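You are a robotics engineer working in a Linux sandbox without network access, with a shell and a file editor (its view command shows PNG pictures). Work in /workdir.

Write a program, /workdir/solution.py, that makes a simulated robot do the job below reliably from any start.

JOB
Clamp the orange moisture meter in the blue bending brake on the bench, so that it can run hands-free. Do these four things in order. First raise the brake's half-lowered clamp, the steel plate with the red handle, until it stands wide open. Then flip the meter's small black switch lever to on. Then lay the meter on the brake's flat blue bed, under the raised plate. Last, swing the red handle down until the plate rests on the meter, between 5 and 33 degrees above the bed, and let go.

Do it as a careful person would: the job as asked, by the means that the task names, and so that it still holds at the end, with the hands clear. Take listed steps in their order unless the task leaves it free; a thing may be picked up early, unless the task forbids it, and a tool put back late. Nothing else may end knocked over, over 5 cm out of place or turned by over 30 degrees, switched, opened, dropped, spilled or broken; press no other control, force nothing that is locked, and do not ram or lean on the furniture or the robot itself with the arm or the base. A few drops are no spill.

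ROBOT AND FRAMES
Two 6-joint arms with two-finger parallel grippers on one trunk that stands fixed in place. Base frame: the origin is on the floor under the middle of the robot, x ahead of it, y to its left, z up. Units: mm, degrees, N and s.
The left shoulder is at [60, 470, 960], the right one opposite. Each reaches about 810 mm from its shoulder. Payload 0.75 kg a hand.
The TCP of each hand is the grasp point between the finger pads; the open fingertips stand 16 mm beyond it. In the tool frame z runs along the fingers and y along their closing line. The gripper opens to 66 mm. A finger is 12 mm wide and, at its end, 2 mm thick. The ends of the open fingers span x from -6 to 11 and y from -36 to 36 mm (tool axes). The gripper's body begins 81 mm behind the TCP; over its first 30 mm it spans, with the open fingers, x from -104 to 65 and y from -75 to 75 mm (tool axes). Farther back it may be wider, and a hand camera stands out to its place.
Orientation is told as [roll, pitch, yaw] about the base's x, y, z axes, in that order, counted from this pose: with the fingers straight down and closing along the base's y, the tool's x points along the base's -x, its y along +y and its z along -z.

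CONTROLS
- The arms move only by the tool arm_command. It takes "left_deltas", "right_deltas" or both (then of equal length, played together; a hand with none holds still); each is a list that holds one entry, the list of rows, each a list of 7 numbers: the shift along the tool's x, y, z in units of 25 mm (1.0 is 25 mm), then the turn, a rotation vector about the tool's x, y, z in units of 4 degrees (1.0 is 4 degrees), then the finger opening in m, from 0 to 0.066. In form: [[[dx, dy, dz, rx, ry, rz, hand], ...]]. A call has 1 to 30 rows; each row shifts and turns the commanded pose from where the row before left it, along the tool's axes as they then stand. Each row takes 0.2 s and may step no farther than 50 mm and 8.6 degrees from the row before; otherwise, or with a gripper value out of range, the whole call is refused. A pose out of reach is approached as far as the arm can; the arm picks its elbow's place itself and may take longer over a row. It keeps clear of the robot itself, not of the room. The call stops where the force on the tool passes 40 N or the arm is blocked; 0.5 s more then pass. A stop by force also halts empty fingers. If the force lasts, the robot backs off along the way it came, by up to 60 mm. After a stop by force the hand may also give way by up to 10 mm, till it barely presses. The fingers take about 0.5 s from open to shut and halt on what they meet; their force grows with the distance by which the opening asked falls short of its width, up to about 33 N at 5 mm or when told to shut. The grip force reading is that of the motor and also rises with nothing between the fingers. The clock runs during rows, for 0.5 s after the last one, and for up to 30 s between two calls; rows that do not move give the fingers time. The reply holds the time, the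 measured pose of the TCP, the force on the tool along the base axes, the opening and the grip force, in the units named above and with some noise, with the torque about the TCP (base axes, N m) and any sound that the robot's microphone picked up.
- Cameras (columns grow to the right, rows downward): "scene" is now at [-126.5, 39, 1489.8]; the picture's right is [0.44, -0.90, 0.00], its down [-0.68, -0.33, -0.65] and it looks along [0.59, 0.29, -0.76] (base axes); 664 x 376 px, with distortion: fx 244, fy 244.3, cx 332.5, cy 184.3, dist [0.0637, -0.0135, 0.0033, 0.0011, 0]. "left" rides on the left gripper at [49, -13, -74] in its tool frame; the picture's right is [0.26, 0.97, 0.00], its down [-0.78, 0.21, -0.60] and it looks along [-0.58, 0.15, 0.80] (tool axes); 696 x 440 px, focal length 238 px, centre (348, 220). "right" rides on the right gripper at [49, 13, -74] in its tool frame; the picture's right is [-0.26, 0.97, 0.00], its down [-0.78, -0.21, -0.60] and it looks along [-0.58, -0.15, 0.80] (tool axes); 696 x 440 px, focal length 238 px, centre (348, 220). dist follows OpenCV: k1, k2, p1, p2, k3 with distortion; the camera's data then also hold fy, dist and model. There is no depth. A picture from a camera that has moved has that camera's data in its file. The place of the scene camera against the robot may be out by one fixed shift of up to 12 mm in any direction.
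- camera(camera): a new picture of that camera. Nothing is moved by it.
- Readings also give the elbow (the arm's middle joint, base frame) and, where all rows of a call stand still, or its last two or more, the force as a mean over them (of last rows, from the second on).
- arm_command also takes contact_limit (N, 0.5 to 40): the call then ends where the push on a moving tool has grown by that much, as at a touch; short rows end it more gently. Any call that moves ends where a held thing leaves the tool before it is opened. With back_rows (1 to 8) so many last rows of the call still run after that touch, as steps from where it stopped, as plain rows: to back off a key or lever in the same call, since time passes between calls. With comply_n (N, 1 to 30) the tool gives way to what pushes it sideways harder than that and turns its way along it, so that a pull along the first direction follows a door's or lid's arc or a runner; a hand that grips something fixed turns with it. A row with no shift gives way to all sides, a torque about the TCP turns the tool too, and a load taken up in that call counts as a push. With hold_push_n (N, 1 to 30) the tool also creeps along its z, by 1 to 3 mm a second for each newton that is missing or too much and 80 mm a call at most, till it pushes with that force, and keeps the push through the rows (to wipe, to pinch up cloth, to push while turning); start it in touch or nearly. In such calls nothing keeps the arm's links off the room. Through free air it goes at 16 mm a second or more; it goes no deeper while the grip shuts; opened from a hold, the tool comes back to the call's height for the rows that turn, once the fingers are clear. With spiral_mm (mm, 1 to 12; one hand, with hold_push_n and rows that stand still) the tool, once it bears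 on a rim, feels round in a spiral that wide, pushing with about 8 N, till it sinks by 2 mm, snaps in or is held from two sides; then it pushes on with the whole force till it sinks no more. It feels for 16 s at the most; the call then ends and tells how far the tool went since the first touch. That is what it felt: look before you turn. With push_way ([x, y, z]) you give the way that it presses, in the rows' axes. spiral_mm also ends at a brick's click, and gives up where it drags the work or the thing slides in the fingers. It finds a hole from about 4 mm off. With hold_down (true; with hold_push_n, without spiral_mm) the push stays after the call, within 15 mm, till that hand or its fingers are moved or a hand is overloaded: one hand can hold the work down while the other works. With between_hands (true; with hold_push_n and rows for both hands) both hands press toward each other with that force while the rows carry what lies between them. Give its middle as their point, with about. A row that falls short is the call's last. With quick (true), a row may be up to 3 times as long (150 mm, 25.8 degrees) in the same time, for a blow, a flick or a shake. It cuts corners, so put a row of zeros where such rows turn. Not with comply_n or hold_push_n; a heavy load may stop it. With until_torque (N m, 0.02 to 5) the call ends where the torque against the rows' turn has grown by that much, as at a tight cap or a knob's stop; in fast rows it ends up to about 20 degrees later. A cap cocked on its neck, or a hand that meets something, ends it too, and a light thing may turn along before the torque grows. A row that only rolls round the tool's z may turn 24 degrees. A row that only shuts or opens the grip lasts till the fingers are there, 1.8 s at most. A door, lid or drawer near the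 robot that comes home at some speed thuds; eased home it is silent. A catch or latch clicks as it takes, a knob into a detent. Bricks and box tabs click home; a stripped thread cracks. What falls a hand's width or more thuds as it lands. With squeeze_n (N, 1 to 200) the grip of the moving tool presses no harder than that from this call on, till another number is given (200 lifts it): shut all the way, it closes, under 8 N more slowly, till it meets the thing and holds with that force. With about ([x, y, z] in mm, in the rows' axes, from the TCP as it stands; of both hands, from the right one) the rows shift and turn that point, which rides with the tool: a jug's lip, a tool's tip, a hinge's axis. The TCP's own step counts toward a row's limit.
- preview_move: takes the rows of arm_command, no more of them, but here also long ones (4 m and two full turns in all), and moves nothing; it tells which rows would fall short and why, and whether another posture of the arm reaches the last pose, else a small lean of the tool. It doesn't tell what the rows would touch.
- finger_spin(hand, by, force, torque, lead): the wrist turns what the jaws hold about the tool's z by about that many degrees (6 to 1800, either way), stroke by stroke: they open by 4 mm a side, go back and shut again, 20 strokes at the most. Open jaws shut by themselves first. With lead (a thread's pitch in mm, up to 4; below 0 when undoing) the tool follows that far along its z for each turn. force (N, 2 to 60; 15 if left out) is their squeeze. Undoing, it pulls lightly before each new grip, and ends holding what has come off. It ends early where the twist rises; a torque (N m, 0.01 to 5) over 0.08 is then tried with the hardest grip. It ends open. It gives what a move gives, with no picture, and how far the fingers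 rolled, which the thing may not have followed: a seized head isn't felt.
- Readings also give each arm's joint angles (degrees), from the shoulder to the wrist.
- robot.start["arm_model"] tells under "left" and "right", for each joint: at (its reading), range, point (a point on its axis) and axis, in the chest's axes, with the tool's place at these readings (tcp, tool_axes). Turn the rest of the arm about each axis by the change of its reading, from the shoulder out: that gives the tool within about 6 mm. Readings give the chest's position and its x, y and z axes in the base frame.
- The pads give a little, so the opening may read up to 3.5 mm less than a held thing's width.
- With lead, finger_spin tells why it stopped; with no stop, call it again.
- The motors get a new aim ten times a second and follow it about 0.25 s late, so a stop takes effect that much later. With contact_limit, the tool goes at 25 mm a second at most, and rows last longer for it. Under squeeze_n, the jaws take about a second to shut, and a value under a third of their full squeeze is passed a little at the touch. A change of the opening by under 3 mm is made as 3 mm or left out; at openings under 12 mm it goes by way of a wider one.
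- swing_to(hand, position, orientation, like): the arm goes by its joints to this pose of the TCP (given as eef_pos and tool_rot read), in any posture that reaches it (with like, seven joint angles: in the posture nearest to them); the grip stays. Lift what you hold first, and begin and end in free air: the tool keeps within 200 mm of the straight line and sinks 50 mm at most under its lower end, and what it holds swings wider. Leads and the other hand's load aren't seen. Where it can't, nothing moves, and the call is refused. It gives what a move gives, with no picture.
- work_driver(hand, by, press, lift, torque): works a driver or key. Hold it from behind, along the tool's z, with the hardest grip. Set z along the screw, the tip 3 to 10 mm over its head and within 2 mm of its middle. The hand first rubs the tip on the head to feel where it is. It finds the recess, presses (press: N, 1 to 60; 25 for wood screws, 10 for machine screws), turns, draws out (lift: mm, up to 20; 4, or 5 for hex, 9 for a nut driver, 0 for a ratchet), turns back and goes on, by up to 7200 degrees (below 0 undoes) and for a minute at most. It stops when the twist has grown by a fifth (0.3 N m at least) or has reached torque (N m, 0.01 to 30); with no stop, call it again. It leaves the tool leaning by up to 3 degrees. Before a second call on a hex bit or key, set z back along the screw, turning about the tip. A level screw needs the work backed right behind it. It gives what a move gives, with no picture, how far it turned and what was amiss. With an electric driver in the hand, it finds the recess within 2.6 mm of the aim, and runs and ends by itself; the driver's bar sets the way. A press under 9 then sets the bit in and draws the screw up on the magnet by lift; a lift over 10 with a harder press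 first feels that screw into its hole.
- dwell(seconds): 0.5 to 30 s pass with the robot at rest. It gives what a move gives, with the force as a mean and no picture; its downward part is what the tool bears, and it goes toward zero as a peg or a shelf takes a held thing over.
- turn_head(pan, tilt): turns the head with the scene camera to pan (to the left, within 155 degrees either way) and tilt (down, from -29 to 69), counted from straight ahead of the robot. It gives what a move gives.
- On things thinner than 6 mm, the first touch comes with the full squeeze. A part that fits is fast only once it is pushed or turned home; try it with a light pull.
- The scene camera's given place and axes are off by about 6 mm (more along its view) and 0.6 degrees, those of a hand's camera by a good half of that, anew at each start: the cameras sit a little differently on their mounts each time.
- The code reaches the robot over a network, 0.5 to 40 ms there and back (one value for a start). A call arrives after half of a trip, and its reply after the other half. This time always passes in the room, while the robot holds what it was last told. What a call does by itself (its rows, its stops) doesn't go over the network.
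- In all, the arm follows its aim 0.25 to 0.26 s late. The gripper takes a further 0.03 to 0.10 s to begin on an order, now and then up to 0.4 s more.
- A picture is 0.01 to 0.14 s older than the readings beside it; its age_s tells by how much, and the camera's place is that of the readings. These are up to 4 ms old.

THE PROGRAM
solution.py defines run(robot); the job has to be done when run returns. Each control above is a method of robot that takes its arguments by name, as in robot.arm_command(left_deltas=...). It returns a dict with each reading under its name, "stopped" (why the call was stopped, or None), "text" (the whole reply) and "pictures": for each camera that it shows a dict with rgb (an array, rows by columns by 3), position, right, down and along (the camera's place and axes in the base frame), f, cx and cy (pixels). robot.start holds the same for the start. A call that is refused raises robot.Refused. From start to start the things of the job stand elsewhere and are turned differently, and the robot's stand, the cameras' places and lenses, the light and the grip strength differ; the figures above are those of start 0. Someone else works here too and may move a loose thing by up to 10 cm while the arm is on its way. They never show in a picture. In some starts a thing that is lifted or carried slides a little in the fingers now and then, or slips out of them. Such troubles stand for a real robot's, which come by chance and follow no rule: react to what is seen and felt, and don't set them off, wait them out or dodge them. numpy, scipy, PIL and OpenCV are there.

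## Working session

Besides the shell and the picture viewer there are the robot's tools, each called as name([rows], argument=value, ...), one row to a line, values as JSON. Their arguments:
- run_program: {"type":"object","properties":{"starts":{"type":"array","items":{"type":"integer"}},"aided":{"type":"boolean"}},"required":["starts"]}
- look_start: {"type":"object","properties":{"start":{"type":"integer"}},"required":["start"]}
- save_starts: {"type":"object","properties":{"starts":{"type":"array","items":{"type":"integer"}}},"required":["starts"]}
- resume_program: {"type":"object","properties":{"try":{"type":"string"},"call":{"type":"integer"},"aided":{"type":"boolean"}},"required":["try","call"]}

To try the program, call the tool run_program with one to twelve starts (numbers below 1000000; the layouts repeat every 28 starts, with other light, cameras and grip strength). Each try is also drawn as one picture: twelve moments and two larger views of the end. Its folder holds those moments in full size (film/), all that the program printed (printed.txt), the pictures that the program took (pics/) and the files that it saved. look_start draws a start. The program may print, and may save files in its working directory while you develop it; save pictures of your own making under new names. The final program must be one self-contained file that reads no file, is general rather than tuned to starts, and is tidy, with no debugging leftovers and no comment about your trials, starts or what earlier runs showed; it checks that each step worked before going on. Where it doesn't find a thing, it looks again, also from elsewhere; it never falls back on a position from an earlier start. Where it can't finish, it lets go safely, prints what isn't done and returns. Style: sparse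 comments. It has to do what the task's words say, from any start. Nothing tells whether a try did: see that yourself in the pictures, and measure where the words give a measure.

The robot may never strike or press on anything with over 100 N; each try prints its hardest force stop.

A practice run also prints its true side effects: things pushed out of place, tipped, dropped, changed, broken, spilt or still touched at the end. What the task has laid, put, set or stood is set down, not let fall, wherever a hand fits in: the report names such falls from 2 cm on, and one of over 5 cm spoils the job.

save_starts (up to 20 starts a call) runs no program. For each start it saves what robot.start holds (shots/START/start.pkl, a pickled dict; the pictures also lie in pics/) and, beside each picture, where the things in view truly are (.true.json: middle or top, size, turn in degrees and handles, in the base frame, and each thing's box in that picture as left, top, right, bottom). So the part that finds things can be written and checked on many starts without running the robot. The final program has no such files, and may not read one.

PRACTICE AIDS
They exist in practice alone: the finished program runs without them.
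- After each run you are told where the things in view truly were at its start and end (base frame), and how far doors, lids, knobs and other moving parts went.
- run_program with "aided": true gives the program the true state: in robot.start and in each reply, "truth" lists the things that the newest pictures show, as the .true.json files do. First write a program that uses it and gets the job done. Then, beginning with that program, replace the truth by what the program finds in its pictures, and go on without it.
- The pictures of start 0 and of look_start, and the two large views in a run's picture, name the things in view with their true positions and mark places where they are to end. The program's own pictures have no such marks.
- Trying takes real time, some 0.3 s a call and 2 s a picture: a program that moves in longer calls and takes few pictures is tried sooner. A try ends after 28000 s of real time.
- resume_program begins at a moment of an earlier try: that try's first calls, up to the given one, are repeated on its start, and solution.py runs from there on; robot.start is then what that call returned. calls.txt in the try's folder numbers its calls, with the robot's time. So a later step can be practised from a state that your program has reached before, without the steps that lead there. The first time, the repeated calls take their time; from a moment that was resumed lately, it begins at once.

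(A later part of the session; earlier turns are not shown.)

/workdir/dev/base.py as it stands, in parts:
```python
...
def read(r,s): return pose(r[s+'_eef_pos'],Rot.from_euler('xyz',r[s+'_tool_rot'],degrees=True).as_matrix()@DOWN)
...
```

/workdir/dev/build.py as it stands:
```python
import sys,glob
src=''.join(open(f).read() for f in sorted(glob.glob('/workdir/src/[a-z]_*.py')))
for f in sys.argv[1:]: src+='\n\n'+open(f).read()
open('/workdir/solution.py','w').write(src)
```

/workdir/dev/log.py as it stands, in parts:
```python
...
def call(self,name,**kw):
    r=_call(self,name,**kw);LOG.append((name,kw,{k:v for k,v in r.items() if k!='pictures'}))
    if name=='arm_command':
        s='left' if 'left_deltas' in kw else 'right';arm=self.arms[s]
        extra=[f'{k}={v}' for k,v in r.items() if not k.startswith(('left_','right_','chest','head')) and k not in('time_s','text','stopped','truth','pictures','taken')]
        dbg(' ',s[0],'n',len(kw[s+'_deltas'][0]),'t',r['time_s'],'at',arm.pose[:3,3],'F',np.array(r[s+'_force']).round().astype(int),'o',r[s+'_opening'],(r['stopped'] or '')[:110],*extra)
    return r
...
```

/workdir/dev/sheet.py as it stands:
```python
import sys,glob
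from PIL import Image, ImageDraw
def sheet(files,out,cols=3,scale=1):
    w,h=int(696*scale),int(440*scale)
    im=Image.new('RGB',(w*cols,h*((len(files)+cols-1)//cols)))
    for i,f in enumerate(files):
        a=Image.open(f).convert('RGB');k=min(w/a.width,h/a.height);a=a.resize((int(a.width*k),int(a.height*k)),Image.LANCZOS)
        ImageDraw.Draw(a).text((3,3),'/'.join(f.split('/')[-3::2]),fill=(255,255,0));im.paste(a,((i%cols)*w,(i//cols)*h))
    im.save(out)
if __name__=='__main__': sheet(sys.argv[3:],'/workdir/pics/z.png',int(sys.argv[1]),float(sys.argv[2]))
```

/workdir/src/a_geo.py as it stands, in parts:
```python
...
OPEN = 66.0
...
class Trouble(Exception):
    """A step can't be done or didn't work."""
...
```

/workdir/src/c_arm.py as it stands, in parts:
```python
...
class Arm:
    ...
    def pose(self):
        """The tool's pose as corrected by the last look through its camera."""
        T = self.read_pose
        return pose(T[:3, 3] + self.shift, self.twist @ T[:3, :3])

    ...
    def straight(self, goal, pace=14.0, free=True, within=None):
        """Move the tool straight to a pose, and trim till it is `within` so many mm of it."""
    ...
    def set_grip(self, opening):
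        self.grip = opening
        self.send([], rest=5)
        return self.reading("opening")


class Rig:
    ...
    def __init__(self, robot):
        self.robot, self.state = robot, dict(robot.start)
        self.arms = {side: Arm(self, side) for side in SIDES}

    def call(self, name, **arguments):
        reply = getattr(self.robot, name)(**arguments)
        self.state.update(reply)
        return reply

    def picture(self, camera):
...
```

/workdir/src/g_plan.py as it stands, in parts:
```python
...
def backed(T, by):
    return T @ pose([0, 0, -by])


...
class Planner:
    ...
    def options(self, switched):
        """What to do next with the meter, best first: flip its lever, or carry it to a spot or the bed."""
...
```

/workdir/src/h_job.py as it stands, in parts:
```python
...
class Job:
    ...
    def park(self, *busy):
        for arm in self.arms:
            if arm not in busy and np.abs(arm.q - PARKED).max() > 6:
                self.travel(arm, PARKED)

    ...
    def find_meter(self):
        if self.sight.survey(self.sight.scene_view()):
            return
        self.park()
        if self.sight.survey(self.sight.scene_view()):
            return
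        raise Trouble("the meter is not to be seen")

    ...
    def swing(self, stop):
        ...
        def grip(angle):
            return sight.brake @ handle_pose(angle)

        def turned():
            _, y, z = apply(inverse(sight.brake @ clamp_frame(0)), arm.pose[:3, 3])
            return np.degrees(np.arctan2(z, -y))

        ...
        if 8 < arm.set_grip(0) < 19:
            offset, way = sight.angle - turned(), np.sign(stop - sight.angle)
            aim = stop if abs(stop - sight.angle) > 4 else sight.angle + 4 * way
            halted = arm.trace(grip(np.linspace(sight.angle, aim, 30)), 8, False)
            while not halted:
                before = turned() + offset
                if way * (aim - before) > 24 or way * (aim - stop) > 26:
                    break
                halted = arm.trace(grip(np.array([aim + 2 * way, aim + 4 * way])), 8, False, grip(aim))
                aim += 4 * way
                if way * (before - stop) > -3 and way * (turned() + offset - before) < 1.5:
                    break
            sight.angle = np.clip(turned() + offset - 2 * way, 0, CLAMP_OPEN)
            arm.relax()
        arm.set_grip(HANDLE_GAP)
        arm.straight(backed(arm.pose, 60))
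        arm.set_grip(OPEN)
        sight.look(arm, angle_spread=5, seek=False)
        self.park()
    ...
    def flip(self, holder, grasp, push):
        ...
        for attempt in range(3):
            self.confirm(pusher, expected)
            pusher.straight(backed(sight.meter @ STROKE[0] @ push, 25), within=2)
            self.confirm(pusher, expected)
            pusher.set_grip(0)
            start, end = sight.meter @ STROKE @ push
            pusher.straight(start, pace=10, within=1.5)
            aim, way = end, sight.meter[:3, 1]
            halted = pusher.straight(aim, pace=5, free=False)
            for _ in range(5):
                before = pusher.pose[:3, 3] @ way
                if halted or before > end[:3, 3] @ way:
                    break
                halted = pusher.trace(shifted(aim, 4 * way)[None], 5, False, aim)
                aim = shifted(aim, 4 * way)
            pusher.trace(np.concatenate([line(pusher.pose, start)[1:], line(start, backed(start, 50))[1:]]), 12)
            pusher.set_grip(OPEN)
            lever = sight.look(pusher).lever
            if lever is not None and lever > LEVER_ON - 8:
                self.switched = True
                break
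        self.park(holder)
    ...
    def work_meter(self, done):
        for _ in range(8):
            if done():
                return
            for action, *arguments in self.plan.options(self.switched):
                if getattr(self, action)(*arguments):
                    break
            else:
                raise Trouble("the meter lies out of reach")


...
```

```bash
cd /workdir && cat runs/008_start0/dbg.txt | cut -c1-260; ls runs/008_start0
```

```text
0 == find_meter
1 SURVEY True a34.8 (-146.1,-246.0,0.0|-65.8)  TRUE a35.0 TRUE (-144.9,-245.6,0.0|-66.0) tilt0 TRUE sw-25
1 == swing 85.0
2   r n 12 t 5.3 at [ 196.1 -407.4 1149.8] F [ 6 -1 10] o 65.9  right joints allow a turn about the tool's z of=[170.0, -170.0]
3   l n 30 t 13.0 at [ 205.4  253.5 1043.8] F [0 0 6] o 65.9  left joints allow a turn about the tool's z of=[190.0, -150.0]
4   l n 25 t 18.6 at [ 391.4  160.6 1078.6] F [-5 11  0] o 65.9  left joints allow a turn about the tool's z of=[140.0, -210.0]
5 LOOK l  [-2.4 13.6 -3.1 -1.3  1.4  1.4] br 311/0.71 cl 252/0.51 me 50/0.35 di 30/0.82 a35.2 (-146.1,-246.0,0.0|-65.8) tcp [-178.3   46.3  214.1] t73 NOMETER lever None  TRUE a35.0 TRUE (-144.9,-245.6,0.0|-66.0) tilt0 TRUE sw-25
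6   l n 7 t 20.8 at [ 435.4  175.6 1067.2] F [-5 11 -1] o 65.9  left joints allow a turn about the tool's z of=[140.0, -210.0]
7 LOOK l  [ 0.7 -0.4 -0.8 -0.1 -0.1  0.3] br 306/0.69 cl 251/0.54 me 20/0.07 di 19/0.86 a34.7 (-146.1,-246.0,0.0|-65.8) tcp [-159.7   89.6  205. ] t75 NOMETER lever None  TRUE a35.0 TRUE (-144.9,-245.6,0.0|-66.0) tilt0 TRUE sw-25
8   l n 3 t 22.1 at [ 449.9  181.2 1063.2] F [-6  9  1] o 65.9  left joints allow a turn about the tool's z of=[140.0, -210.0]
9   l n 5 t 23.9 at [ 450.1  180.8 1062.3] F [-5 10  0] o 44.1  left joints allow a turn about the tool's z of=[140.0, -210.0]
10   l n 6 t 25.6 at [ 475.5  189.9 1055.3] F [-7  8  0] o 44.1  left joints allow a turn about the tool's z of=[140.0, -210.0]
11   l n 5 t 27.3 at [ 476.1  188.6 1056.1] F [-6  7  1] o 12.0  left joints allow a turn about the tool's z of=[140.0, -210.0]
12   l n 20 t 31.8 at [ 480.2  262.8 1068.3] F [ 28 -20  -1] o 12.0  left joints allow a turn about the tool's z of=[180.0, -170.0]
13   l n 2 t 32.8 at [ 479.8  266.1 1067.5] F [ 30 -22   0] o 12.0  left joints allow a turn about the tool's z of=[180.0, -160.0]
14   l n 2 t 33.9 at [ 480.1  265.9 1067.5] F [ 2  4 -2] o 12.0 stopped in row 2 (left hand): the force on the tool passed its limit at 40 N (the readings are from after the  left joints allow a turn about the tool's z of=[180.0, -170.0] stops so far=1, the ha
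15   l n 1 t 34.6 at [ 480.2  265.9 1067.5] F [ 9 -8 -4] o 12.0  left joints allow a turn about the tool's z of=[180.0, -170.0] stops so far=1, the hardest at 40 N
16   l n 5 t 36.3 at [ 479.9  266.1 1067.1] F [ 7 -8 -2] o 44.1  left joints allow a turn about the tool's z of=[180.0, -170.0] stops so far=1, the hardest at 40 N
17   l n 8 t 38.4 at [ 425.2  249.6 1088.7] F [  9 -11   1] o 44.1  left joints allow a turn about the tool's z of=[180.0, -170.0] stops so far=1, the hardest at 40 N
18   l n 5 t 40.1 at [ 424.1  250.  1087.6] F [ 6 -7 -3] o 65.9  left joints allow a turn about the tool's z of=[180.0, -170.0] stops so far=1, the hardest at 40 N
19 LOOK l  [-2.1 -3.5 -0.   0.3 -0.3  0.5] br 287/0.72 cl 215/0.51 me 0/0.00 di 0/0.00 a83.5 (-146.1,-246.0,0.0|-65.8) tcp [-230.5  106.2  226.2] t70 NOMETER lever None  TRUE a85.0 TRUE (-144.9,-245.6,0.0|-66.0) tilt0 TRUE sw-25
20   l n 30 t 47.1 at [ 221.7  337.7 1247.8] F [ 0 -2 -8] o 65.9  left joints allow a turn about the tool's z of=[190.0, -160.0] stops so far=1, the hardest at 40 N
21   l n 8 t 49.3 at [ 191.2  412.8 1149.4] F [ 4 -4  7] o 65.9  left joints allow a turn about the tool's z of=[170.0, -170.0] stops so far=1, the hardest at 40 N
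22 SURVEY True a84.5 (-145.3,-246.1,0.0|-65.7)  TRUE a85.0 TRUE (-144.9,-245.6,0.0|-66.0) tilt0 TRUE sw-25
22 == carry right g-2 t15 c-1 (-230.0,-225.0,0.0|15.0)
22 == take right g-2 t15 c-1
23   r n 29 t 58.4 at [399.1 -17.4 949.6] F [-12 -20  -2] o 65.9  right joints allow a turn about the tool's z of=[140.0, -200.0] stops so far=1, the hardest at 40 N
24 LOOK r  [-8.3  5.5  6.1  1.5  0.8  0.2] br 269/0.77 cl 49/0.59 me 126/0.68 di 47/0.93 a84.6 (-145.1,-246.7,0.0|-65.7) tcp [ -9.3 -29.5  94.3] t14  lever -26  TRUE a85.0 TRUE (-144.9,-245.6,0.0|-66.0) tilt0 TRUE sw-25
25   r n 5 t 60.1 at [413.5 -13.4 906.7] F [1 3 6] o 65.9  right joints allow a turn about the tool's z of=[140.0, -200.0] stops so far=1, the hardest at 40 N
26   r n 2 t 61.0 at [415.8 -15.3 904.2] F [-13 -20  -3] o 65.9  right joints allow a turn about the tool's z of=[140.0, -200.0] stops so far=1, the hardest at 40 N
27   r n 2 t 62.0 at [412.9 -12.1 906.4] F [-13 -20  -4] o 65.9  right joints allow a turn about the tool's z of=[140.0, -200.0] stops so far=1, the hardest at 40 N
28   r n 2 t 62.9 at [414.2  -9.9 906.2] F [7 9 4] o 65.9  right joints allow a turn about the tool's z of=[140.0, -200.0] stops so far=1, the hardest at 40 N
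29 LOOK r  [ 2.  -0.4 -1.6 -0.1  0.   0. ] br 333/0.80 cl 22/0.31 me 115/0.70 di 64/0.84 a84.6 (-143.4,-246.9,0.0|-65.5) tcp [-1.2 -7.2 43.1] t15  lever -24  TRUE a85.0 TRUE (-144.9,-245.6,0.0|-66.0) tilt0 TRUE sw-25
30   r n 4 t 64.4 at [419.5 -10.4 880.3] F [-13 -15   2] o 65.9  right joints allow a turn about the tool's z of=[140.0, -200.0] stops so far=1, the hardest at 40 N
31   r n 5 t 66.1 at [420.6  -9.7 880.4] F [-12 -15   2] o 55.5  right joints allow a turn about the tool's z of=[140.0, -200.0] stops so far=1, the hardest at 40 N
32 LOOK r  [-6.9 -5.5  0.2  0.5 -0.2  0.5] br 161/0.69 cl 0/0.00 me 89/0.60 di 71/0.62 a84.6 (-148.3,-251.7,0.0|-64.7) tcp [-0.1 -5.1 19.2] t15  lever None  TRUE a85.0 TRUE (-143.9,-245.6,0.0|-66.0) tilt0 TRUE sw-25
33   r n 5 t 67.8 at [416.6 -10.9 887. ] F [-12 -18  -2] o 55.5  right joints allow a turn about the tool's z of=[140.0, -200.0] stops so far=1, the hardest at 40 N
34 LOOK r held [-1.5 -2.3  0.   0.1  0.1  0.4] br 183/0.69 cl 0/0.00 me 90/0.50 di 72/0.83 a84.6 (-147.7,-250.3,6.9|-64.9) tcp [-0.2 -4.1 18.8] t14  lever None  TRUE a85.0 TRUE (-140.9,-241.6,6.0|-66.0) tilt0 TRUE sw-25
35   r n 20 t 72.5 at [379.5 -13.3 879.8] F [15 21 -1] o 55.5  right joints allow a turn about the tool's z of=[180.0, -160.0] stops so far=1, the hardest at 40 N
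36 LOOK r held [ 5.3  3.8  0.5 -0.3 -0.6 -2.1] br 150/0.75 cl 0/0.00 me 90/0.57 di 72/0.73 a84.6 (-179.4,-244.1,-0.1|-25.0) tcp [-0.3 -4.5 19. ] t14  lever None  TRUE a85.0 TRUE (-176.7,-240.9,0.0|-25.0) tilt0 TRUE sw-25
37   r n 17 t 76.6 at [337.8   8.7 891.6] F [-12 -18  -3] o 55.5  right joints allow a turn about the tool's z of=[230.0, -120.0] stops so far=1, the hardest at 40 N
38 LOOK r held [0. 0. 0. 0. 0. 0.] br 0/0.00 cl 0/0.00 me 92/0.42 di 73/0.83 a84.6 (-229.4,-225.3,11.4|15.1) tcp [-0.4 -3.9 18.8] t14  lever None  TRUE a85.0 TRUE (-226.2,-221.2,11.0|16.0) tilt1 TRUE sw-25
39   r n 2 t 77.7 at [337.3  10.5 892.3] F [-14 -20  -5] o 55.5  right joints allow a turn about the tool's z of=[230.0, -120.0] stops so far=1, the hardest at 40 N
40 LOOK r held [-0. -0. -0. -0. -0. -0.] br 0/0.00 cl 0/0.00 me 91/0.43 di 73/0.83 a84.6 (-230.0,-223.6,12.1|15.3) tcp [-0.4 -3.9 18.8] t14  lever None  TRUE a85.0 TRUE (-226.2,-220.2,12.0|16.0) tilt1 TRUE sw-25
41   r n 6 t 79.5 at [336.8  10.2 881.5] F [3 4 5] o 55.5  right joints allow a turn about the tool's z of=[230.0, -120.0] stops so far=1, the hardest at 40 N
42 LOOK r  [ 0.1 -0.2 -1.2 -1.7 -0.3 -0. ] br 0/0.00 cl 0/0.00 me 91/0.40 di 73/0.84 a84.6 (-230.3,-224.5,0.0|15.2) tcp [-0.4 -3.9 18.8] t14  lever None  TRUE a85.0 TRUE (-227.2,-220.2,1.0|16.0) tilt1 TRUE sw-25
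42 == let_go right
43   r n 5 t 82.1 at [336.4  10.3 880.1] F [-6 -6 -2] o 65.9  right joints allow a turn about the tool's z of=[230.0, -120.0] stops so far=1, the hardest at 40 N
44   r n 8 t 84.2 at [339.   -4.7 950.6] F [-2 -2 -8] o 65.9  right joints allow a turn about the tool's z of=[230.0, -120.0] stops so far=1, the hardest at 40 N
45 LOOK r  [-0.3  3.2  3.9  1.2 -0.   0.1] br 97/0.71 cl 0/0.00 me 103/0.77 di 51/0.93 a84.6 (-229.5,-220.8,0.0|15.5) tcp [ -3.5 -18.8  93.1] t15  lever -27  TRUE a85.0 TRUE (-226.2,-219.2,0.0|16.0) tilt0 TRUE sw-25
45 == flip left g22 t-30 c-1 g-15 t50 c+1
45 == take left g22 t-30 c-1
46   r n 27 t 90.3 at [ 183.3 -403.5 1161.9] F [7 0 8] o 65.9  right joints allow a turn about the tool's z of=[170.0, -170.0] stops so far=1, the hardest at 40 N
47   l n 30 t 96.9 at [ 251.   107.9 1007.5] F [-8  9 -4] o 65.9  left joints allow a turn about the tool's z of=[300.0, -40.0] stops so far=1, the hardest at 40 N
48   l n 5 t 98.4 at [331.4  79.5 952.2] F [-7 10  0] o 65.9  left joints allow a turn about the tool's z of=[320.0, -30.0] stops so far=1, the hardest at 40 N
49 LOOK l  [ 0.9 -3.1  7.1 -0.1  0.9 -0.3] br 51/0.81 cl 0/0.00 me 117/0.73 di 62/0.92 a84.6 (-226.9,-219.9,0.0|16.2) tcp [ 9.5 57.7 97.9] t-31  lever -25  TRUE a85.0 TRUE (-226.2,-219.2,0.0|16.0) tilt0 TRUE sw-25
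50   l n 7 t 100.4 at [331.7  52.9 908.7] F [-7 10  1] o 65.9  left joints allow a turn about the tool's z of=[320.0, -30.0] stops so far=1, the hardest at 40 N
51   l n 2 t 101.4 at [331.   52.  906.6] F [-5  8  2] o 65.9  left joints allow a turn about the tool's z of=[320.0, -30.0] stops so far=1, the hardest at 40 N
52 LOOK l  [ 0.5  0.4 -0.3 -0.7 -0.9  0.1] br 0/0.00 cl 0/0.00 me 148/0.62 di 94/0.67 a84.6 (-227.6,-220.3,0.0|15.9) tcp [ 2.4 35.1 44.9] t-31  lever -10  TRUE a85.0 TRUE (-226.2,-219.2,0.0|16.0) tilt0 TRUE sw-25
53   l n 2 t 102.4 at [328.2  51.9 907.4] F [-8 12  0] o 65.9  left joints allow a turn about the tool's z of=[320.0, -30.0] stops so far=1, the hardest at 40 N
54 LOOK l  [-0.1 -0.   0.1  0.2 -0.4 -0. ] br 0/0.00 cl 0/0.00 me 145/0.59 di 94/0.65 a84.6 (-227.2,-220.2,0.0|15.9) tcp [-1.3 35.5 46.2] t-30  lever -7  TRUE a85.0 TRUE (-226.2,-219.2,0.0|16.0) tilt0 TRUE sw-25
55   l n 8 t 104.7 at [334.6  39.1 882. ] F [-6 11  2] o 65.9  left joints allow a turn about the tool's z of=[320.0, -30.0] stops so far=1, the hardest at 40 N
56   l n 5 t 106.5 at [334.6  37.6 882.1] F [-8 11  1] o 55.5  left joints allow a turn about the tool's z of=[320.0, -30.0] stops so far=1, the hardest at 40 N
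57 LOOK l  [-0.2  0.2  0.3  0.1  0.4  0.1] br 0/0.00 cl 0/0.00 me 114/0.55 di 94/0.43 a84.6 (-227.2,-220.2,0.0|15.9) tcp [ 1.  20.1 20.7] t-30 NOMETER lever None  TRUE a85.0 TRUE (-224.3,-220.3,0.0|15.0) tilt0 TRUE sw-25
58   l n 1 t 107.5 at [335.2  36.1 882.1] F [-3  4  9] o 55.5  left joints allow a turn about the tool's z of=[320.0, -30.0] stops so far=1, the hardest at 40 N
59   r n 22 t 112.4 at [ 374.6 -108.4  969.5] F [-12  -9   0] o 65.9  right joints allow a turn about the tool's z of=[90.0, -250.0] stops so far=1, the hardest at 40 N
60 LOOK r  [ 7.5  0.2 -2.7  1.  -0.3 -0.5] br 27/0.44 cl 0/0.00 me 73/0.52 di 32/0.86 a84.6 (-225.9,-218.7,0.0|14.8) tcp [   6.8 -134.1  105.5] t51  lever -28  TRUE a85.0 TRUE (-223.3,-222.3,0.0|15.0) tilt0 TRUE sw-25
61   r n 7 t 114.5 at [366.  -68.6 931.1] F [-6 -6  2] o 65.9  right joints allow a turn about the tool's z of=[90.0, -250.0] stops so far=1, the hardest at 40 N
62 LOOK r  [ 0.1 -0.4  1.6 -0.1  0.2 -0. ] br 5/0.74 cl 0/0.00 me 78/0.62 di 47/0.58 a84.6 (-226.0,-218.3,0.0|14.5) tcp [  2.  -92.6  71.2] t50  lever -29  TRUE a85.0 TRUE (-223.3,-222.3,0.0|15.0) tilt0 TRUE sw-25
63   r n 5 t 116.5 at [366.2 -68.5 932.8] F [-7 -6  2] o 0.0  right joints allow a turn about the tool's z of=[90.0, -250.0] stops so far=1, the hardest at 40 N
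64   r n 5 t 118.0 at [359.4 -50.  917.2] F [-7 -7  3] o 0.0  right joints allow a turn about the tool's z of=[90.0, -250.0] stops so far=1, the hardest at 40 N
65   r n 13 t 121.1 at [354.9 -23.3 913.6] F [-12 -24   5] o 0.0  right joints allow a turn about the tool's z of=[90.0, -250.0] heard=click stops so far=1, the hardest at 40 N
66   r n 2 t 122.1 at [356.2 -22.3 913.4] F [-10 -26   6] o 0.0  right joints allow a turn about the tool's z of=[90.0, -250.0] stops so far=1, the hardest at 40 N
67   r n 2 t 123.0 at [358.5 -20.7 913.4] F [-10 -30   7] o 0.0  right joints allow a turn about the tool's z of=[90.0, -250.0] stops so far=1, the hardest at 40 N
68   r n 2 t 123.9 at [359.9 -19.3 913.3] F [-11 -35   8] o 0.0  right joints allow a turn about the tool's z of=[90.0, -250.0] stops so far=1, the hardest at 40 N
69   r n 2 t 124.8 at [361.7 -17.9 913.2] F [-12 -37   6] o 0.0  right joints allow a turn about the tool's z of=[90.0, -260.0] stops so far=1, the hardest at 40 N
70   r n 2 t 125.7 at [363.8 -17.2 914. ] F [1 2 0] o 0.0 stopped in row 2 (right hand): the force on the tool passed its limit at 40 N (the readings are from after the right joints allow a turn about the tool's z of=[90.0, -250.0] stops so far=2, the hardest 
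71   r n 13 t 128.8 at [368.6 -84.6 947.5] F [13 11 -4] o 0.0  right joints allow a turn about the tool's z of=[90.0, -250.0] stops so far=2, the hardest at 40 N
72   r n 5 t 131.6 at [368.7 -84.7 947.8] F [-4 -3 -1] o 65.7  right joints allow a turn about the tool's z of=[90.0, -250.0] stops so far=2, the hardest at 40 N
73 LOOK r  [-3.5 -3.4  0.7 -1.1  0.1  0.4] br 7/0.77 cl 0/0.00 me 65/0.54 di 40/0.73 a84.6 (-218.9,-216.1,0.0|16.4) tcp [ -14.7 -110.7   87.1] t49  lever 22  TRUE a85.0 TRUE (-213.2,-214.2,0.0|16.0) tilt0 TRUE sw25
74   r n 22 t 136.6 at [ 189.6 -410.  1158.9] F [5 3 9] o 65.7  right joints allow a turn about the tool's z of=[170.0, -170.0] stops so far=2, the hardest at 40 N
74 == let_go left
75   l n 5 t 138.4 at [345.9  43.3 881.8] F [-2  1  0] o 65.9  left joints allow a turn about the tool's z of=[320.0, -30.0] stops so far=2, the hardest at 40 N
76   l n 12 t 141.3 at [345.4  87.  945.9] F [  8 -11  -4] o 65.9  left joints allow a turn about the tool's z of=[320.0, -30.0] stops so far=2, the hardest at 40 N
77 LOOK l  [-0.2 -0.6  0.4  0.7  1.3  0.1] br 69/0.76 cl 0/0.00 me 113/0.75 di 69/0.89 a84.6 (-208.0,-211.5,0.0|13.8) tcp [ 1.5 61.  84.8] t-29  lever 24  TRUE a85.0 TRUE (-207.4,-211.3,0.0|14.0) tilt0 TRUE sw25
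77 == carry right g-10 t55 c+1 (-30.0,-136.0,100.0|-30.0)
77 == take right g-10 t55 c+1
78   l n 30 t 148.4 at [ 207.2  387.8 1208.9] F [ 3 -5  7] o 65.9  left joints allow a turn about the tool's z of=[180.0, -160.0] stops so far=2, the hardest at 40 N
79   l n 4 t 149.7 at [ 190.9  414.3 1153.6] F [ 5 -1  6] o 65.9  left joints allow a turn about the tool's z of=[170.0, -170.0] stops so far=2, the hardest at 40 N
80   r n 25 t 155.2 at [372.  -41.8 931.6] F [-12 -10   2] o 65.7  right joints allow a turn about the tool's z of=[100.0, -250.0] stops so far=2, the hardest at 40 N
81 LOOK r  [ 2.6 -3.5 -0.4  0.5 -0.4 -1. ] br 83/0.68 cl 0/0.00 me 113/0.68 di 53/0.83 a84.6 (-209.5,-213.9,0.0|13.2) tcp [  0.9 -72.   69.9] t55  lever 18  TRUE a85.0 TRUE (-207.4,-211.3,0.0|14.0) tilt0 TRUE sw25
82   r n 7 t 157.3 at [363.   -6.2 906. ] F [-11 -12   3] o 65.7  right joints allow a turn about the tool's z of=[100.0, -250.0] stops so far=2, the hardest at 40 N
83 LOOK r  [ 2.7  5.2  0.6 -2.   0.2  0.9] br 61/0.67 cl 0/0.00 me 152/0.56 di 73/0.91 a84.6 (-207.3,-212.7,0.0|13.9) tcp [ -0.3 -27.4  45.2] t53  lever 25  TRUE a85.0 TRUE (-207.4,-211.3,0.0|14.0) tilt0 TRUE sw25
84   r n 8 t 159.5 at [361.7  16.4 881.7] F [-7 -9  5] o 65.7  right joints allow a turn about the tool's z of=[100.0, -240.0] stops so far=2, the hardest at 40 N
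85   r n 5 t 161.2 at [361.8  17.4 881.8] F [-5 -6  4] o 55.5  right joints allow a turn about the tool's z of=[100.0, -240.0] stops so far=2, the hardest at 40 N
86 LOOK r  [ 0.1 -0.6 -1.5 -0.2 -0.3 -0. ] br 37/0.62 cl 0/0.00 me 133/0.38 di 95/0.86 a84.6 (-207.3,-212.7,0.0|13.9) tcp [ 0.5 -8.7 20.4] t55 NOMETER lever None  TRUE a85.0 TRUE (-206.4,-210.3,0.0|14.0) tilt0 TRUE sw25
87   r n 3 t 162.8 at [360.9  18.2 882.8] F [-2 -2 -8] o 55.5  right joints allow a turn about the tool's z of=[100.0, -240.0] stops so far=2, the hardest at 40 N
88 LOOK r held [-0.3 -0.9 -3.   0.9 -0.2 -0.1] br 34/0.67 cl 0/0.00 me 133/0.40 di 95/0.86 a84.6 (-207.3,-212.7,0.0|13.9) tcp [-0.1 -7.7 21.4] t54 NOMETER lever None  TRUE a85.0 TRUE (-208.4,-209.3,0.0|14.0) tilt1 TRUE sw25
89   r n 12 t 166.1 at [382.4  12.6 975. ] F [ -2   0 -10] o 55.5  right joints allow a turn about the tool's z of=[80.0, -260.0] stops so far=2, the hardest at 40 N
90 LOOK r held [-1.8 -1.5  1.9  1.4 -0.3 -0.4] br 213/0.75 cl 0/0.00 me 133/0.43 di 95/0.79 a84.6 (-187.8,-217.2,97.2|9.8) tcp [ 0.1 -9.9 18.6] t55  lever 24  TRUE a85.0 TRUE (-186.9,-215.4,94.0|10.0) tilt1 TRUE sw25
91   r n 20 t 170.8 at [413.5  32.5 998.5] F [14 12 -5] o 55.5  right joints allow a turn about the tool's z of=[50.0, -290.0] stops so far=2, the hardest at 40 N
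92 LOOK r held [ 0.4  1.3  1.1 -1.1  0.4  0.3] br 140/0.86 cl 0/0.00 me 132/0.48 di 95/0.86 a84.6 (-149.8,-195.5,119.6|-18.7) tcp [  0.2 -10.1  18.5] t55  lever 24  TRUE a85.0 TRUE (-149.0,-196.2,115.0|-18.0) tilt2 TRUE sw25
93   r n 25 t 176.5 at [457.8  76.4 996. ] F [-17 -18  -4] o 55.5  right joints allow a turn about the tool's z of=[10.0, -330.0] stops so far=2, the hardest at 40 N
94 LOOK r held [-1.6 -0.2 -2.7  1.9 -0.1  0.8] br 202/0.82 cl 21/0.12 me 128/0.74 di 93/0.46 a84.6 (-149.8,-195.5,119.6|-18.7) tcp [26.9 43.6 13.6] t56 NOMETER lever None  TRUE a85.0 TRUE (-105.3,-153.6,112.0|-31.0) tilt3 TRUE sw25
95   r n 30 t 183.5 at [521.   95.1 997.3] F [-25 -26  -7] o 55.5  right joints allow a turn about the tool's z of=[10.0, -330.0] stops so far=2, the hardest at 40 N
96   r n 6 t 185.2 at [529.9  94.4 997.2] F [-24 -26  -7] o 55.5  right joints allow a turn about the tool's z of=[10.0, -330.0] stops so far=2, the hardest at 40 N
97 LOOK r held [-1.3  0.7  0.9 -0.3  0.4  0.4] br 223/0.75 cl 45/0.52 me 128/0.78 di 93/0.47 a84.5 (-149.8,-195.5,119.6|-18.7) tcp [89.6 84.3 20.3] t54 NOMETER lever None  TRUE a85.0 TRUE (-33.2,-135.7,115.0|-29.0) tilt2 TRUE sw25
98   r n 3 t 187.1 at [532.3  95.3 992.9] F [ 0  2 -8] o 55.5  right joints allow a turn about the tool's z of=[10.0, -330.0] stops so far=2, the hardest at 40 N
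99 LOOK r held [ 0.2 -0.2  0.5 -0.   0.  -0.1] br 224/0.74 cl 43/0.52 me 128/0.78 di 93/0.48 a84.5 (-149.8,-195.5,119.6|-18.7) tcp [93.3 85.6 15.6] t54 NOMETER lever None  TRUE a85.0 TRUE (-29.2,-135.6,111.0|-30.0) tilt1 TRUE sw25
100   r n 11 t 189.7 at [531.   95.3 983.5] F [4 5 1] o 55.5 stopped in row 8 (right hand): the force on the tool passed its limit at 40 N (the readings are from after the right joints allow a turn about the tool's z of=[10.0, -330.0] stops so far=3, the harde
101 LOOK r  [-0.7  1.  -3.2  0.9  0.1 -0. ] br 190/0.63 cl 36/0.43 me 130/0.56 di 94/0.53 a84.5 (-30.9,-134.0,100.0|-30.0) tcp [  0.2 -10.3  18.9] t55  lever 25  TRUE a85.0 TRUE (-30.2,-135.6,101.0|-30.0) tilt1 TRUE sw25
101 == let_go right
102   r n 5 t 192.0 at [529.6  96.5 980.1] F [-12 -11  -2] o 65.9  right joints allow a turn about the tool's z of=[10.0, -330.0] stops so far=3, the hardest at 40 N
103   r n 26 t 197.8 at [ 499.4   43.5 1039.9] F [20 20  3] o 65.9  right joints allow a turn about the tool's z of=[20.0, -320.0] stops so far=3, the hardest at 40 N
104 LOOK r  [ 1.9 -1.3  3.2 -0.9 -0.3 -0.2] br 405/0.72 cl 68/0.57 me 105/0.76 di 49/0.94 a84.3 (-29.4,-134.1,100.0|-29.3) tcp [ -0.4 -72.1  81.7] t56  lever 22  TRUE a85.0 TRUE (-30.2,-135.7,100.0|-29.0) tilt0 TRUE sw25
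104 == swing 19.0
105   r n 29 t 204.3 at [ 189.1 -409.6 1161.2] F [4 6 8] o 65.9  right joints allow a turn about the tool's z of=[170.0, -170.0] stops so far=3, the hardest at 40 N
106   l n 30 t 210.9 at [ 366.9  219.6 1098.4] F [-5 10 -4] o 65.9  left joints allow a turn about the tool's z of=[170.0, -180.0] stops so far=3, the hardest at 40 N
107   l n 4 t 212.2 at [ 399.4  239.6 1106.5] F [-5 10 -3] o 65.9  left joints allow a turn about the tool's z of=[180.0, -170.0] stops so far=3, the hardest at 40 N
108 LOOK l  [-1.5 -0.7 -7.7  0.9 -1.2  0.5] br 199/0.70 cl 211/0.55 me 69/0.36 di 22/0.54 a82.2 (-29.4,-134.1,100.0|-29.3) tcp [-186.3   49.6  137.4] t51 NOMETER lever None  TRUE a85.0 TRUE (-30.2,-135.7,100.0|-29.0) tilt0 TRUE sw25
109   l n 6 t 214.2 at [ 439.3  249.5 1084.2] F [-8  9 -2] o 65.9  left joints allow a turn about the tool's z of=[170.0, -170.0] stops so far=3, the hardest at 40 N
110   l n 2 t 215.1 at [ 440.8  248.3 1083.8] F [-6  6 -1] o 65.9  left joints allow a turn about the tool's z of=[170.0, -170.0] stops so far=3, the hardest at 40 N
111   l n 2 t 216.0 at [ 438.3  244.6 1084.8] F [1 1 1] o 65.9  left joints allow a turn about the tool's z of=[170.0, -170.0] stops so far=3, the hardest at 40 N
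112   l n 2 t 217.0 at [ 436.3  243.3 1085.2] F [3 0 1] o 65.9  left joints allow a turn about the tool's z of=[170.0, -170.0] stops so far=3, the hardest at 40 N
113 LOOK l  [ 0.3  5.1  0.4 -1.   0.2 -0.5] br 135/0.72 cl 224/0.54 me 80/0.29 di 25/0.59 a83.9 (-29.4,-134.1,100.0|-29.3) tcp [-157.1   76.7  124.2] t48 NOMETER lever None  TRUE a85.0 TRUE (-30.2,-135.7,100.0|-29.0) tilt0 TRUE sw25
114   l n 4 t 218.5 at [ 455.1  258.6 1078.9] F [-9  8 -2] o 65.9  left joints allow a turn about the tool's z of=[170.0, -170.0] stops so far=3, the hardest at 40 N
115   l n 2 t 219.4 at [ 451.6  253.1 1076.7] F [2 1 4] o 65.9  left joints allow a turn about the tool's z of=[170.0, -170.0] stops so far=3, the hardest at 40 N
116   l n 5 t 221.2 at [ 450.5  253.6 1074.9] F [1 2 4] o 44.1  left joints allow a turn about the tool's z of=[170.0, -170.0] stops so far=3, the hardest at 40 N
117   l n 6 t 222.9 at [ 476.1  263.9 1071.4] F [-6  6 -1] o 44.1  left joints allow a turn about the tool's z of=[180.0, -170.0] stops so far=3, the hardest at 40 N
118   l n 5 t 224.6 at [ 475.5  263.7 1068.7] F [-8  5  0] o 12.3  left joints allow a turn about the tool's z of=[180.0, -170.0] stops so far=3, the hardest at 40 N
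119   l n 27 t 230.5 at [ 473.8  168.9 1041. ] F [-12  12   1] o 12.2  left joints allow a turn about the tool's z of=[120.0, -220.0] stops so far=3, the hardest at 40 N
120   l n 3 t 231.6 at [ 474.2  168.8 1040.7] F [-16  17   2] o 12.2  left joints allow a turn about the tool's z of=[120.0, -230.0] stops so far=3, the hardest at 40 N
121   l n 1 t 232.4 at [ 474.   168.8 1040.8] F [-7  5  1] o 12.2  left joints allow a turn about the tool's z of=[120.0, -220.0] stops so far=3, the hardest at 40 N
122   l n 5 t 234.3 at [ 474.3  169.5 1040.9] F [-5  5  2] o 44.3  left joints allow a turn about the tool's z of=[120.0, -220.0] stops so far=3, the hardest at 40 N
123   l n 7 t 236.2 at [ 423.3  150.  1045.2] F [  8 -12  -4] o 44.3  left joints allow a turn about the tool's z of=[120.0, -220.0] stops so far=3, the hardest at 40 N
124   l n 5 t 237.9 at [ 422.8  150.3 1044.7] F [ 6 -8 -4] o 65.9  left joints allow a turn about the tool's z of=[120.0, -220.0] stops so far=3, the hardest at 40 N
125 LOOK l  [ 2.3  2.9  1.3 -0.3  0.6 -0.6] br 316/0.66 cl 274/0.54 me 17/0.54 di 0/0.00 a20.0 (-29.4,-134.1,100.0|-29.3) tcp [-121.   -12.1   84.6] t46 NOMETER lever None  TRUE a19.8 TRUE (-30.2,-135.7,100.0|-29.0) tilt0 TRUE sw25
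126   l n 30 t 244.8 at [ 207.7  288.  1128.5] F [ 4 -8  5] o 65.9  left joints allow a turn about the tool's z of=[170.0, -170.0] stops so far=3, the hardest at 40 N
127   l n 17 t 248.8 at [ 191.   418.6 1147.8] F [ 3 -4  7] o 65.9  left joints allow a turn about the tool's z of=[170.0, -170.0] stops so far=3, the hardest at 40 N
128 SURVEY False a19.5 (-29.4,-134.1,100.0|-29.3)  TRUE a19.8 TRUE (-30.2,-135.7,100.0|-29.0) tilt0 TRUE sw25
calls.txt
dbg.txt
film
film.png
fit_005_left.jpg
fit_007_left.jpg
fit_019_left.jpg
fit_024_right.jpg
fit_029_right.jpg
fit_032_right.jpg
fit_034_right.jpg
fit_036_right.jpg
fit_038_right.jpg
fit_040_right.jpg
fit_042_right.jpg
fit_045_right.jpg
fit_049_left.jpg
fit_052_left.jpg
fit_054_left.jpg
fit_057_left.jpg
fit_060_right.jpg
fit_062_right.jpg
fit_073_right.jpg
fit_077_left.jpg
fit_081_right.jpg
fit_083_right.jpg
fit_086_right.jpg
fit_088_right.jpg
fit_090_right.jpg
fit_092_right.jpg
fit_094_right.jpg
fit_097_right.jpg
fit_099_right.jpg
fit_101_right.jpg
fit_104_right.jpg
fit_108_left.jpg
fit_113_left.jpg
fit_125_left.jpg
log.pkl
looks.pkl
pics
printed.txt
solution.py
```

View /workdir/runs/008_start0/film.png

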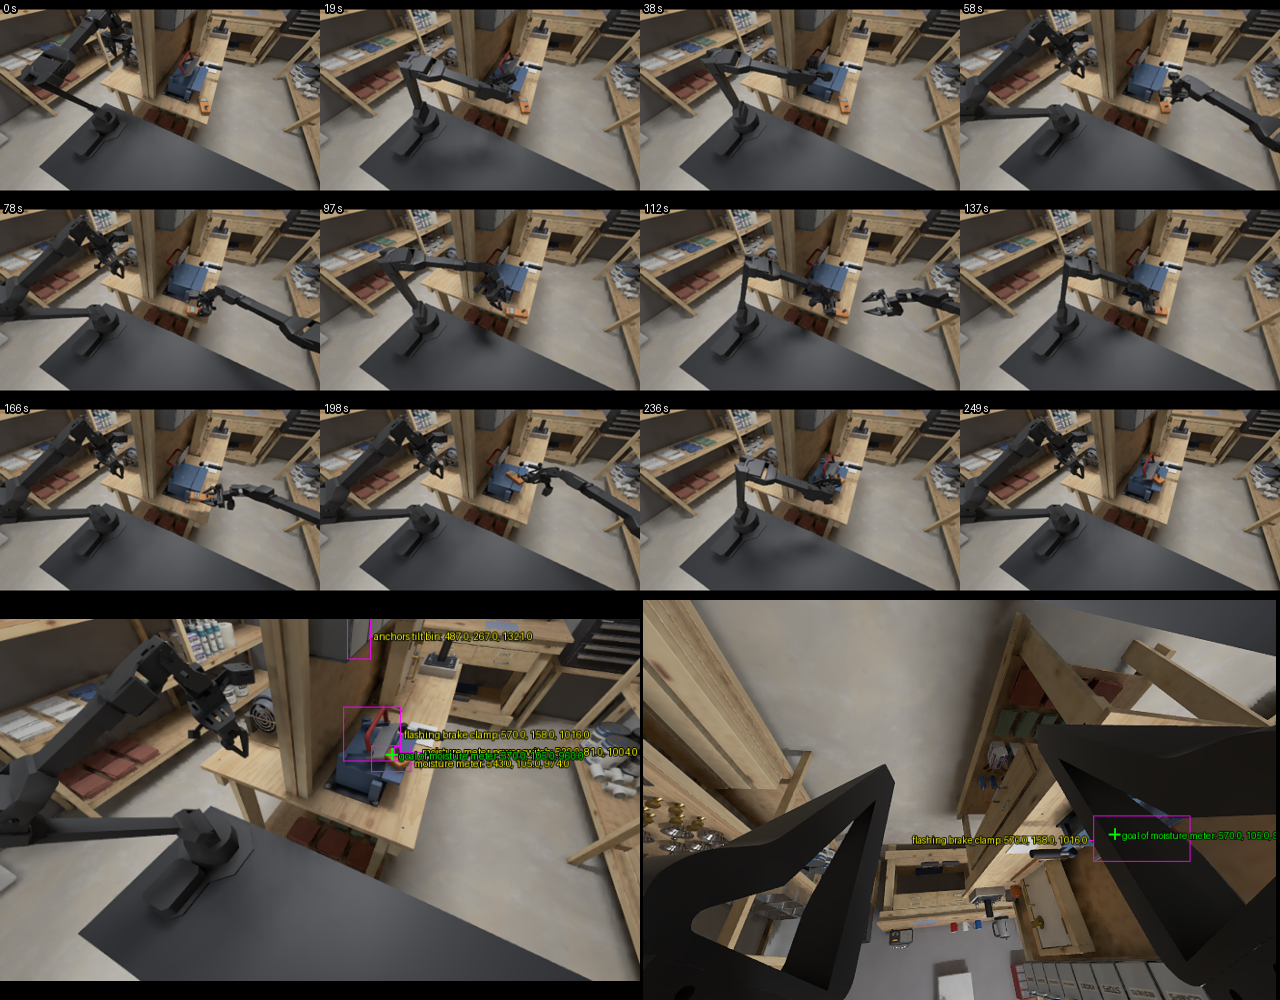

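```bash
cd /workdir && r=runs/008_start0; python3 dev/sheet.py 2 0.6 $r/fit_032_right.jpg $r/fit_057_left.jpg $r/fit_086_right.jpg $r/fit_094_right.jpg $r/fit_062_right.jpg $r/fit_073_right.jpg && echo ok
```

```text
ok
```

View /workdir/pics/z.png

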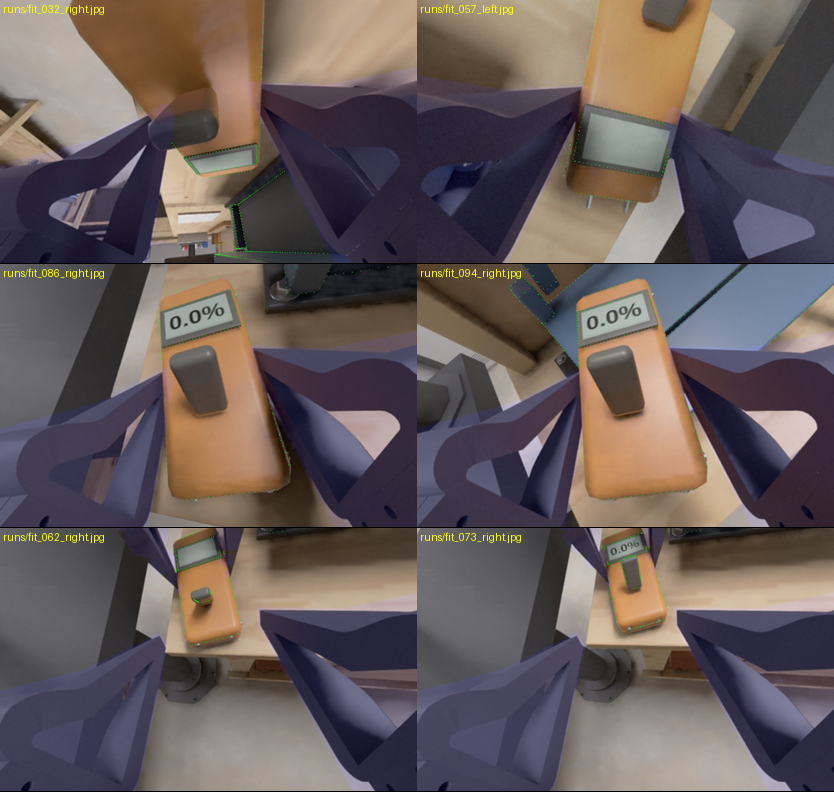

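```bash
cd /workdir && python3 - <<'E'
import re
p='src/c_arm.py';s=open(p).read()
s=s.replace('''        self.robot, self.state = robot, dict(robot.start)
''','''        self.robot, self.state, self.heard = robot, dict(robot.start), ""
''').replace('''        self.state.update(reply)
''','''        self.state.update(reply)
        self.heard += str(reply.get("heard", ""))
''')
open(p,'w').write(s)
p='src/h_job.py';s=open(p).read()
s=s.replace('''np.array([aim + 2 * way, aim + 4 * way])), 8, False, grip(aim))
                aim += 4 * way
                if way * (before - stop) > -3 and way * (turned() + offset - before) < 1.5:''','''np.array([aim + 2.5 * way])), 8, False, grip(aim))
                aim += 2.5 * way
                if way * (before - stop) > -3 and way * (turned() + offset - before) < 1.1:''')
s=s.replace('''            halted = pusher.straight(aim, pace=5, free=False)
            for _ in range(5):
                before = pusher.pose[:3, 3] @ way
                if halted or before > end[:3, 3] @ way:
                    break
''','''            self.rig.heard = ""
            halted = pusher.straight(aim, pace=5, free=False)
            for _ in range(10):
                if halted or "click" in self.rig.heard:
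                    break
''')
s=s.replace('''        for _ in range(8):
            if done():
                return
            for action, *arguments in self.plan.options(self.switched):
                if getattr(self, action)(*arguments):
                    break
            else:
                raise Trouble("the meter lies out of reach")
''','''        for _ in range(10):
            if done():
                return
            try:
                if not any(getattr(self, action)(*arguments) for action, *arguments in self.plan.options(self.switched)):
                    raise Trouble("the meter lies out of reach")
            except Trouble as trouble:
                print(trouble)
                self.free_hands()
                self.find_meter()
        raise Trouble("too many attempts")

    def free_hands(self):
        for arm in self.arms:
            if arm.grip < OPEN:
                arm.set_grip(OPEN)
                arm.straight(backed(arm.pose, 60))
        self.park()
''')
open(p,'w').write(s)
p='dev/log.py';s=open(p).read()
s=s.replace("'chest','head'))","'chest','head','left joints','right joints','stops so'))").replace("(r['stopped'] or '')[:110]","(r['stopped'] or '')[:90]")
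open(p,'w').write(s)
E
python3 dev/build.py dev/log.py
```

```text
(no output)
```

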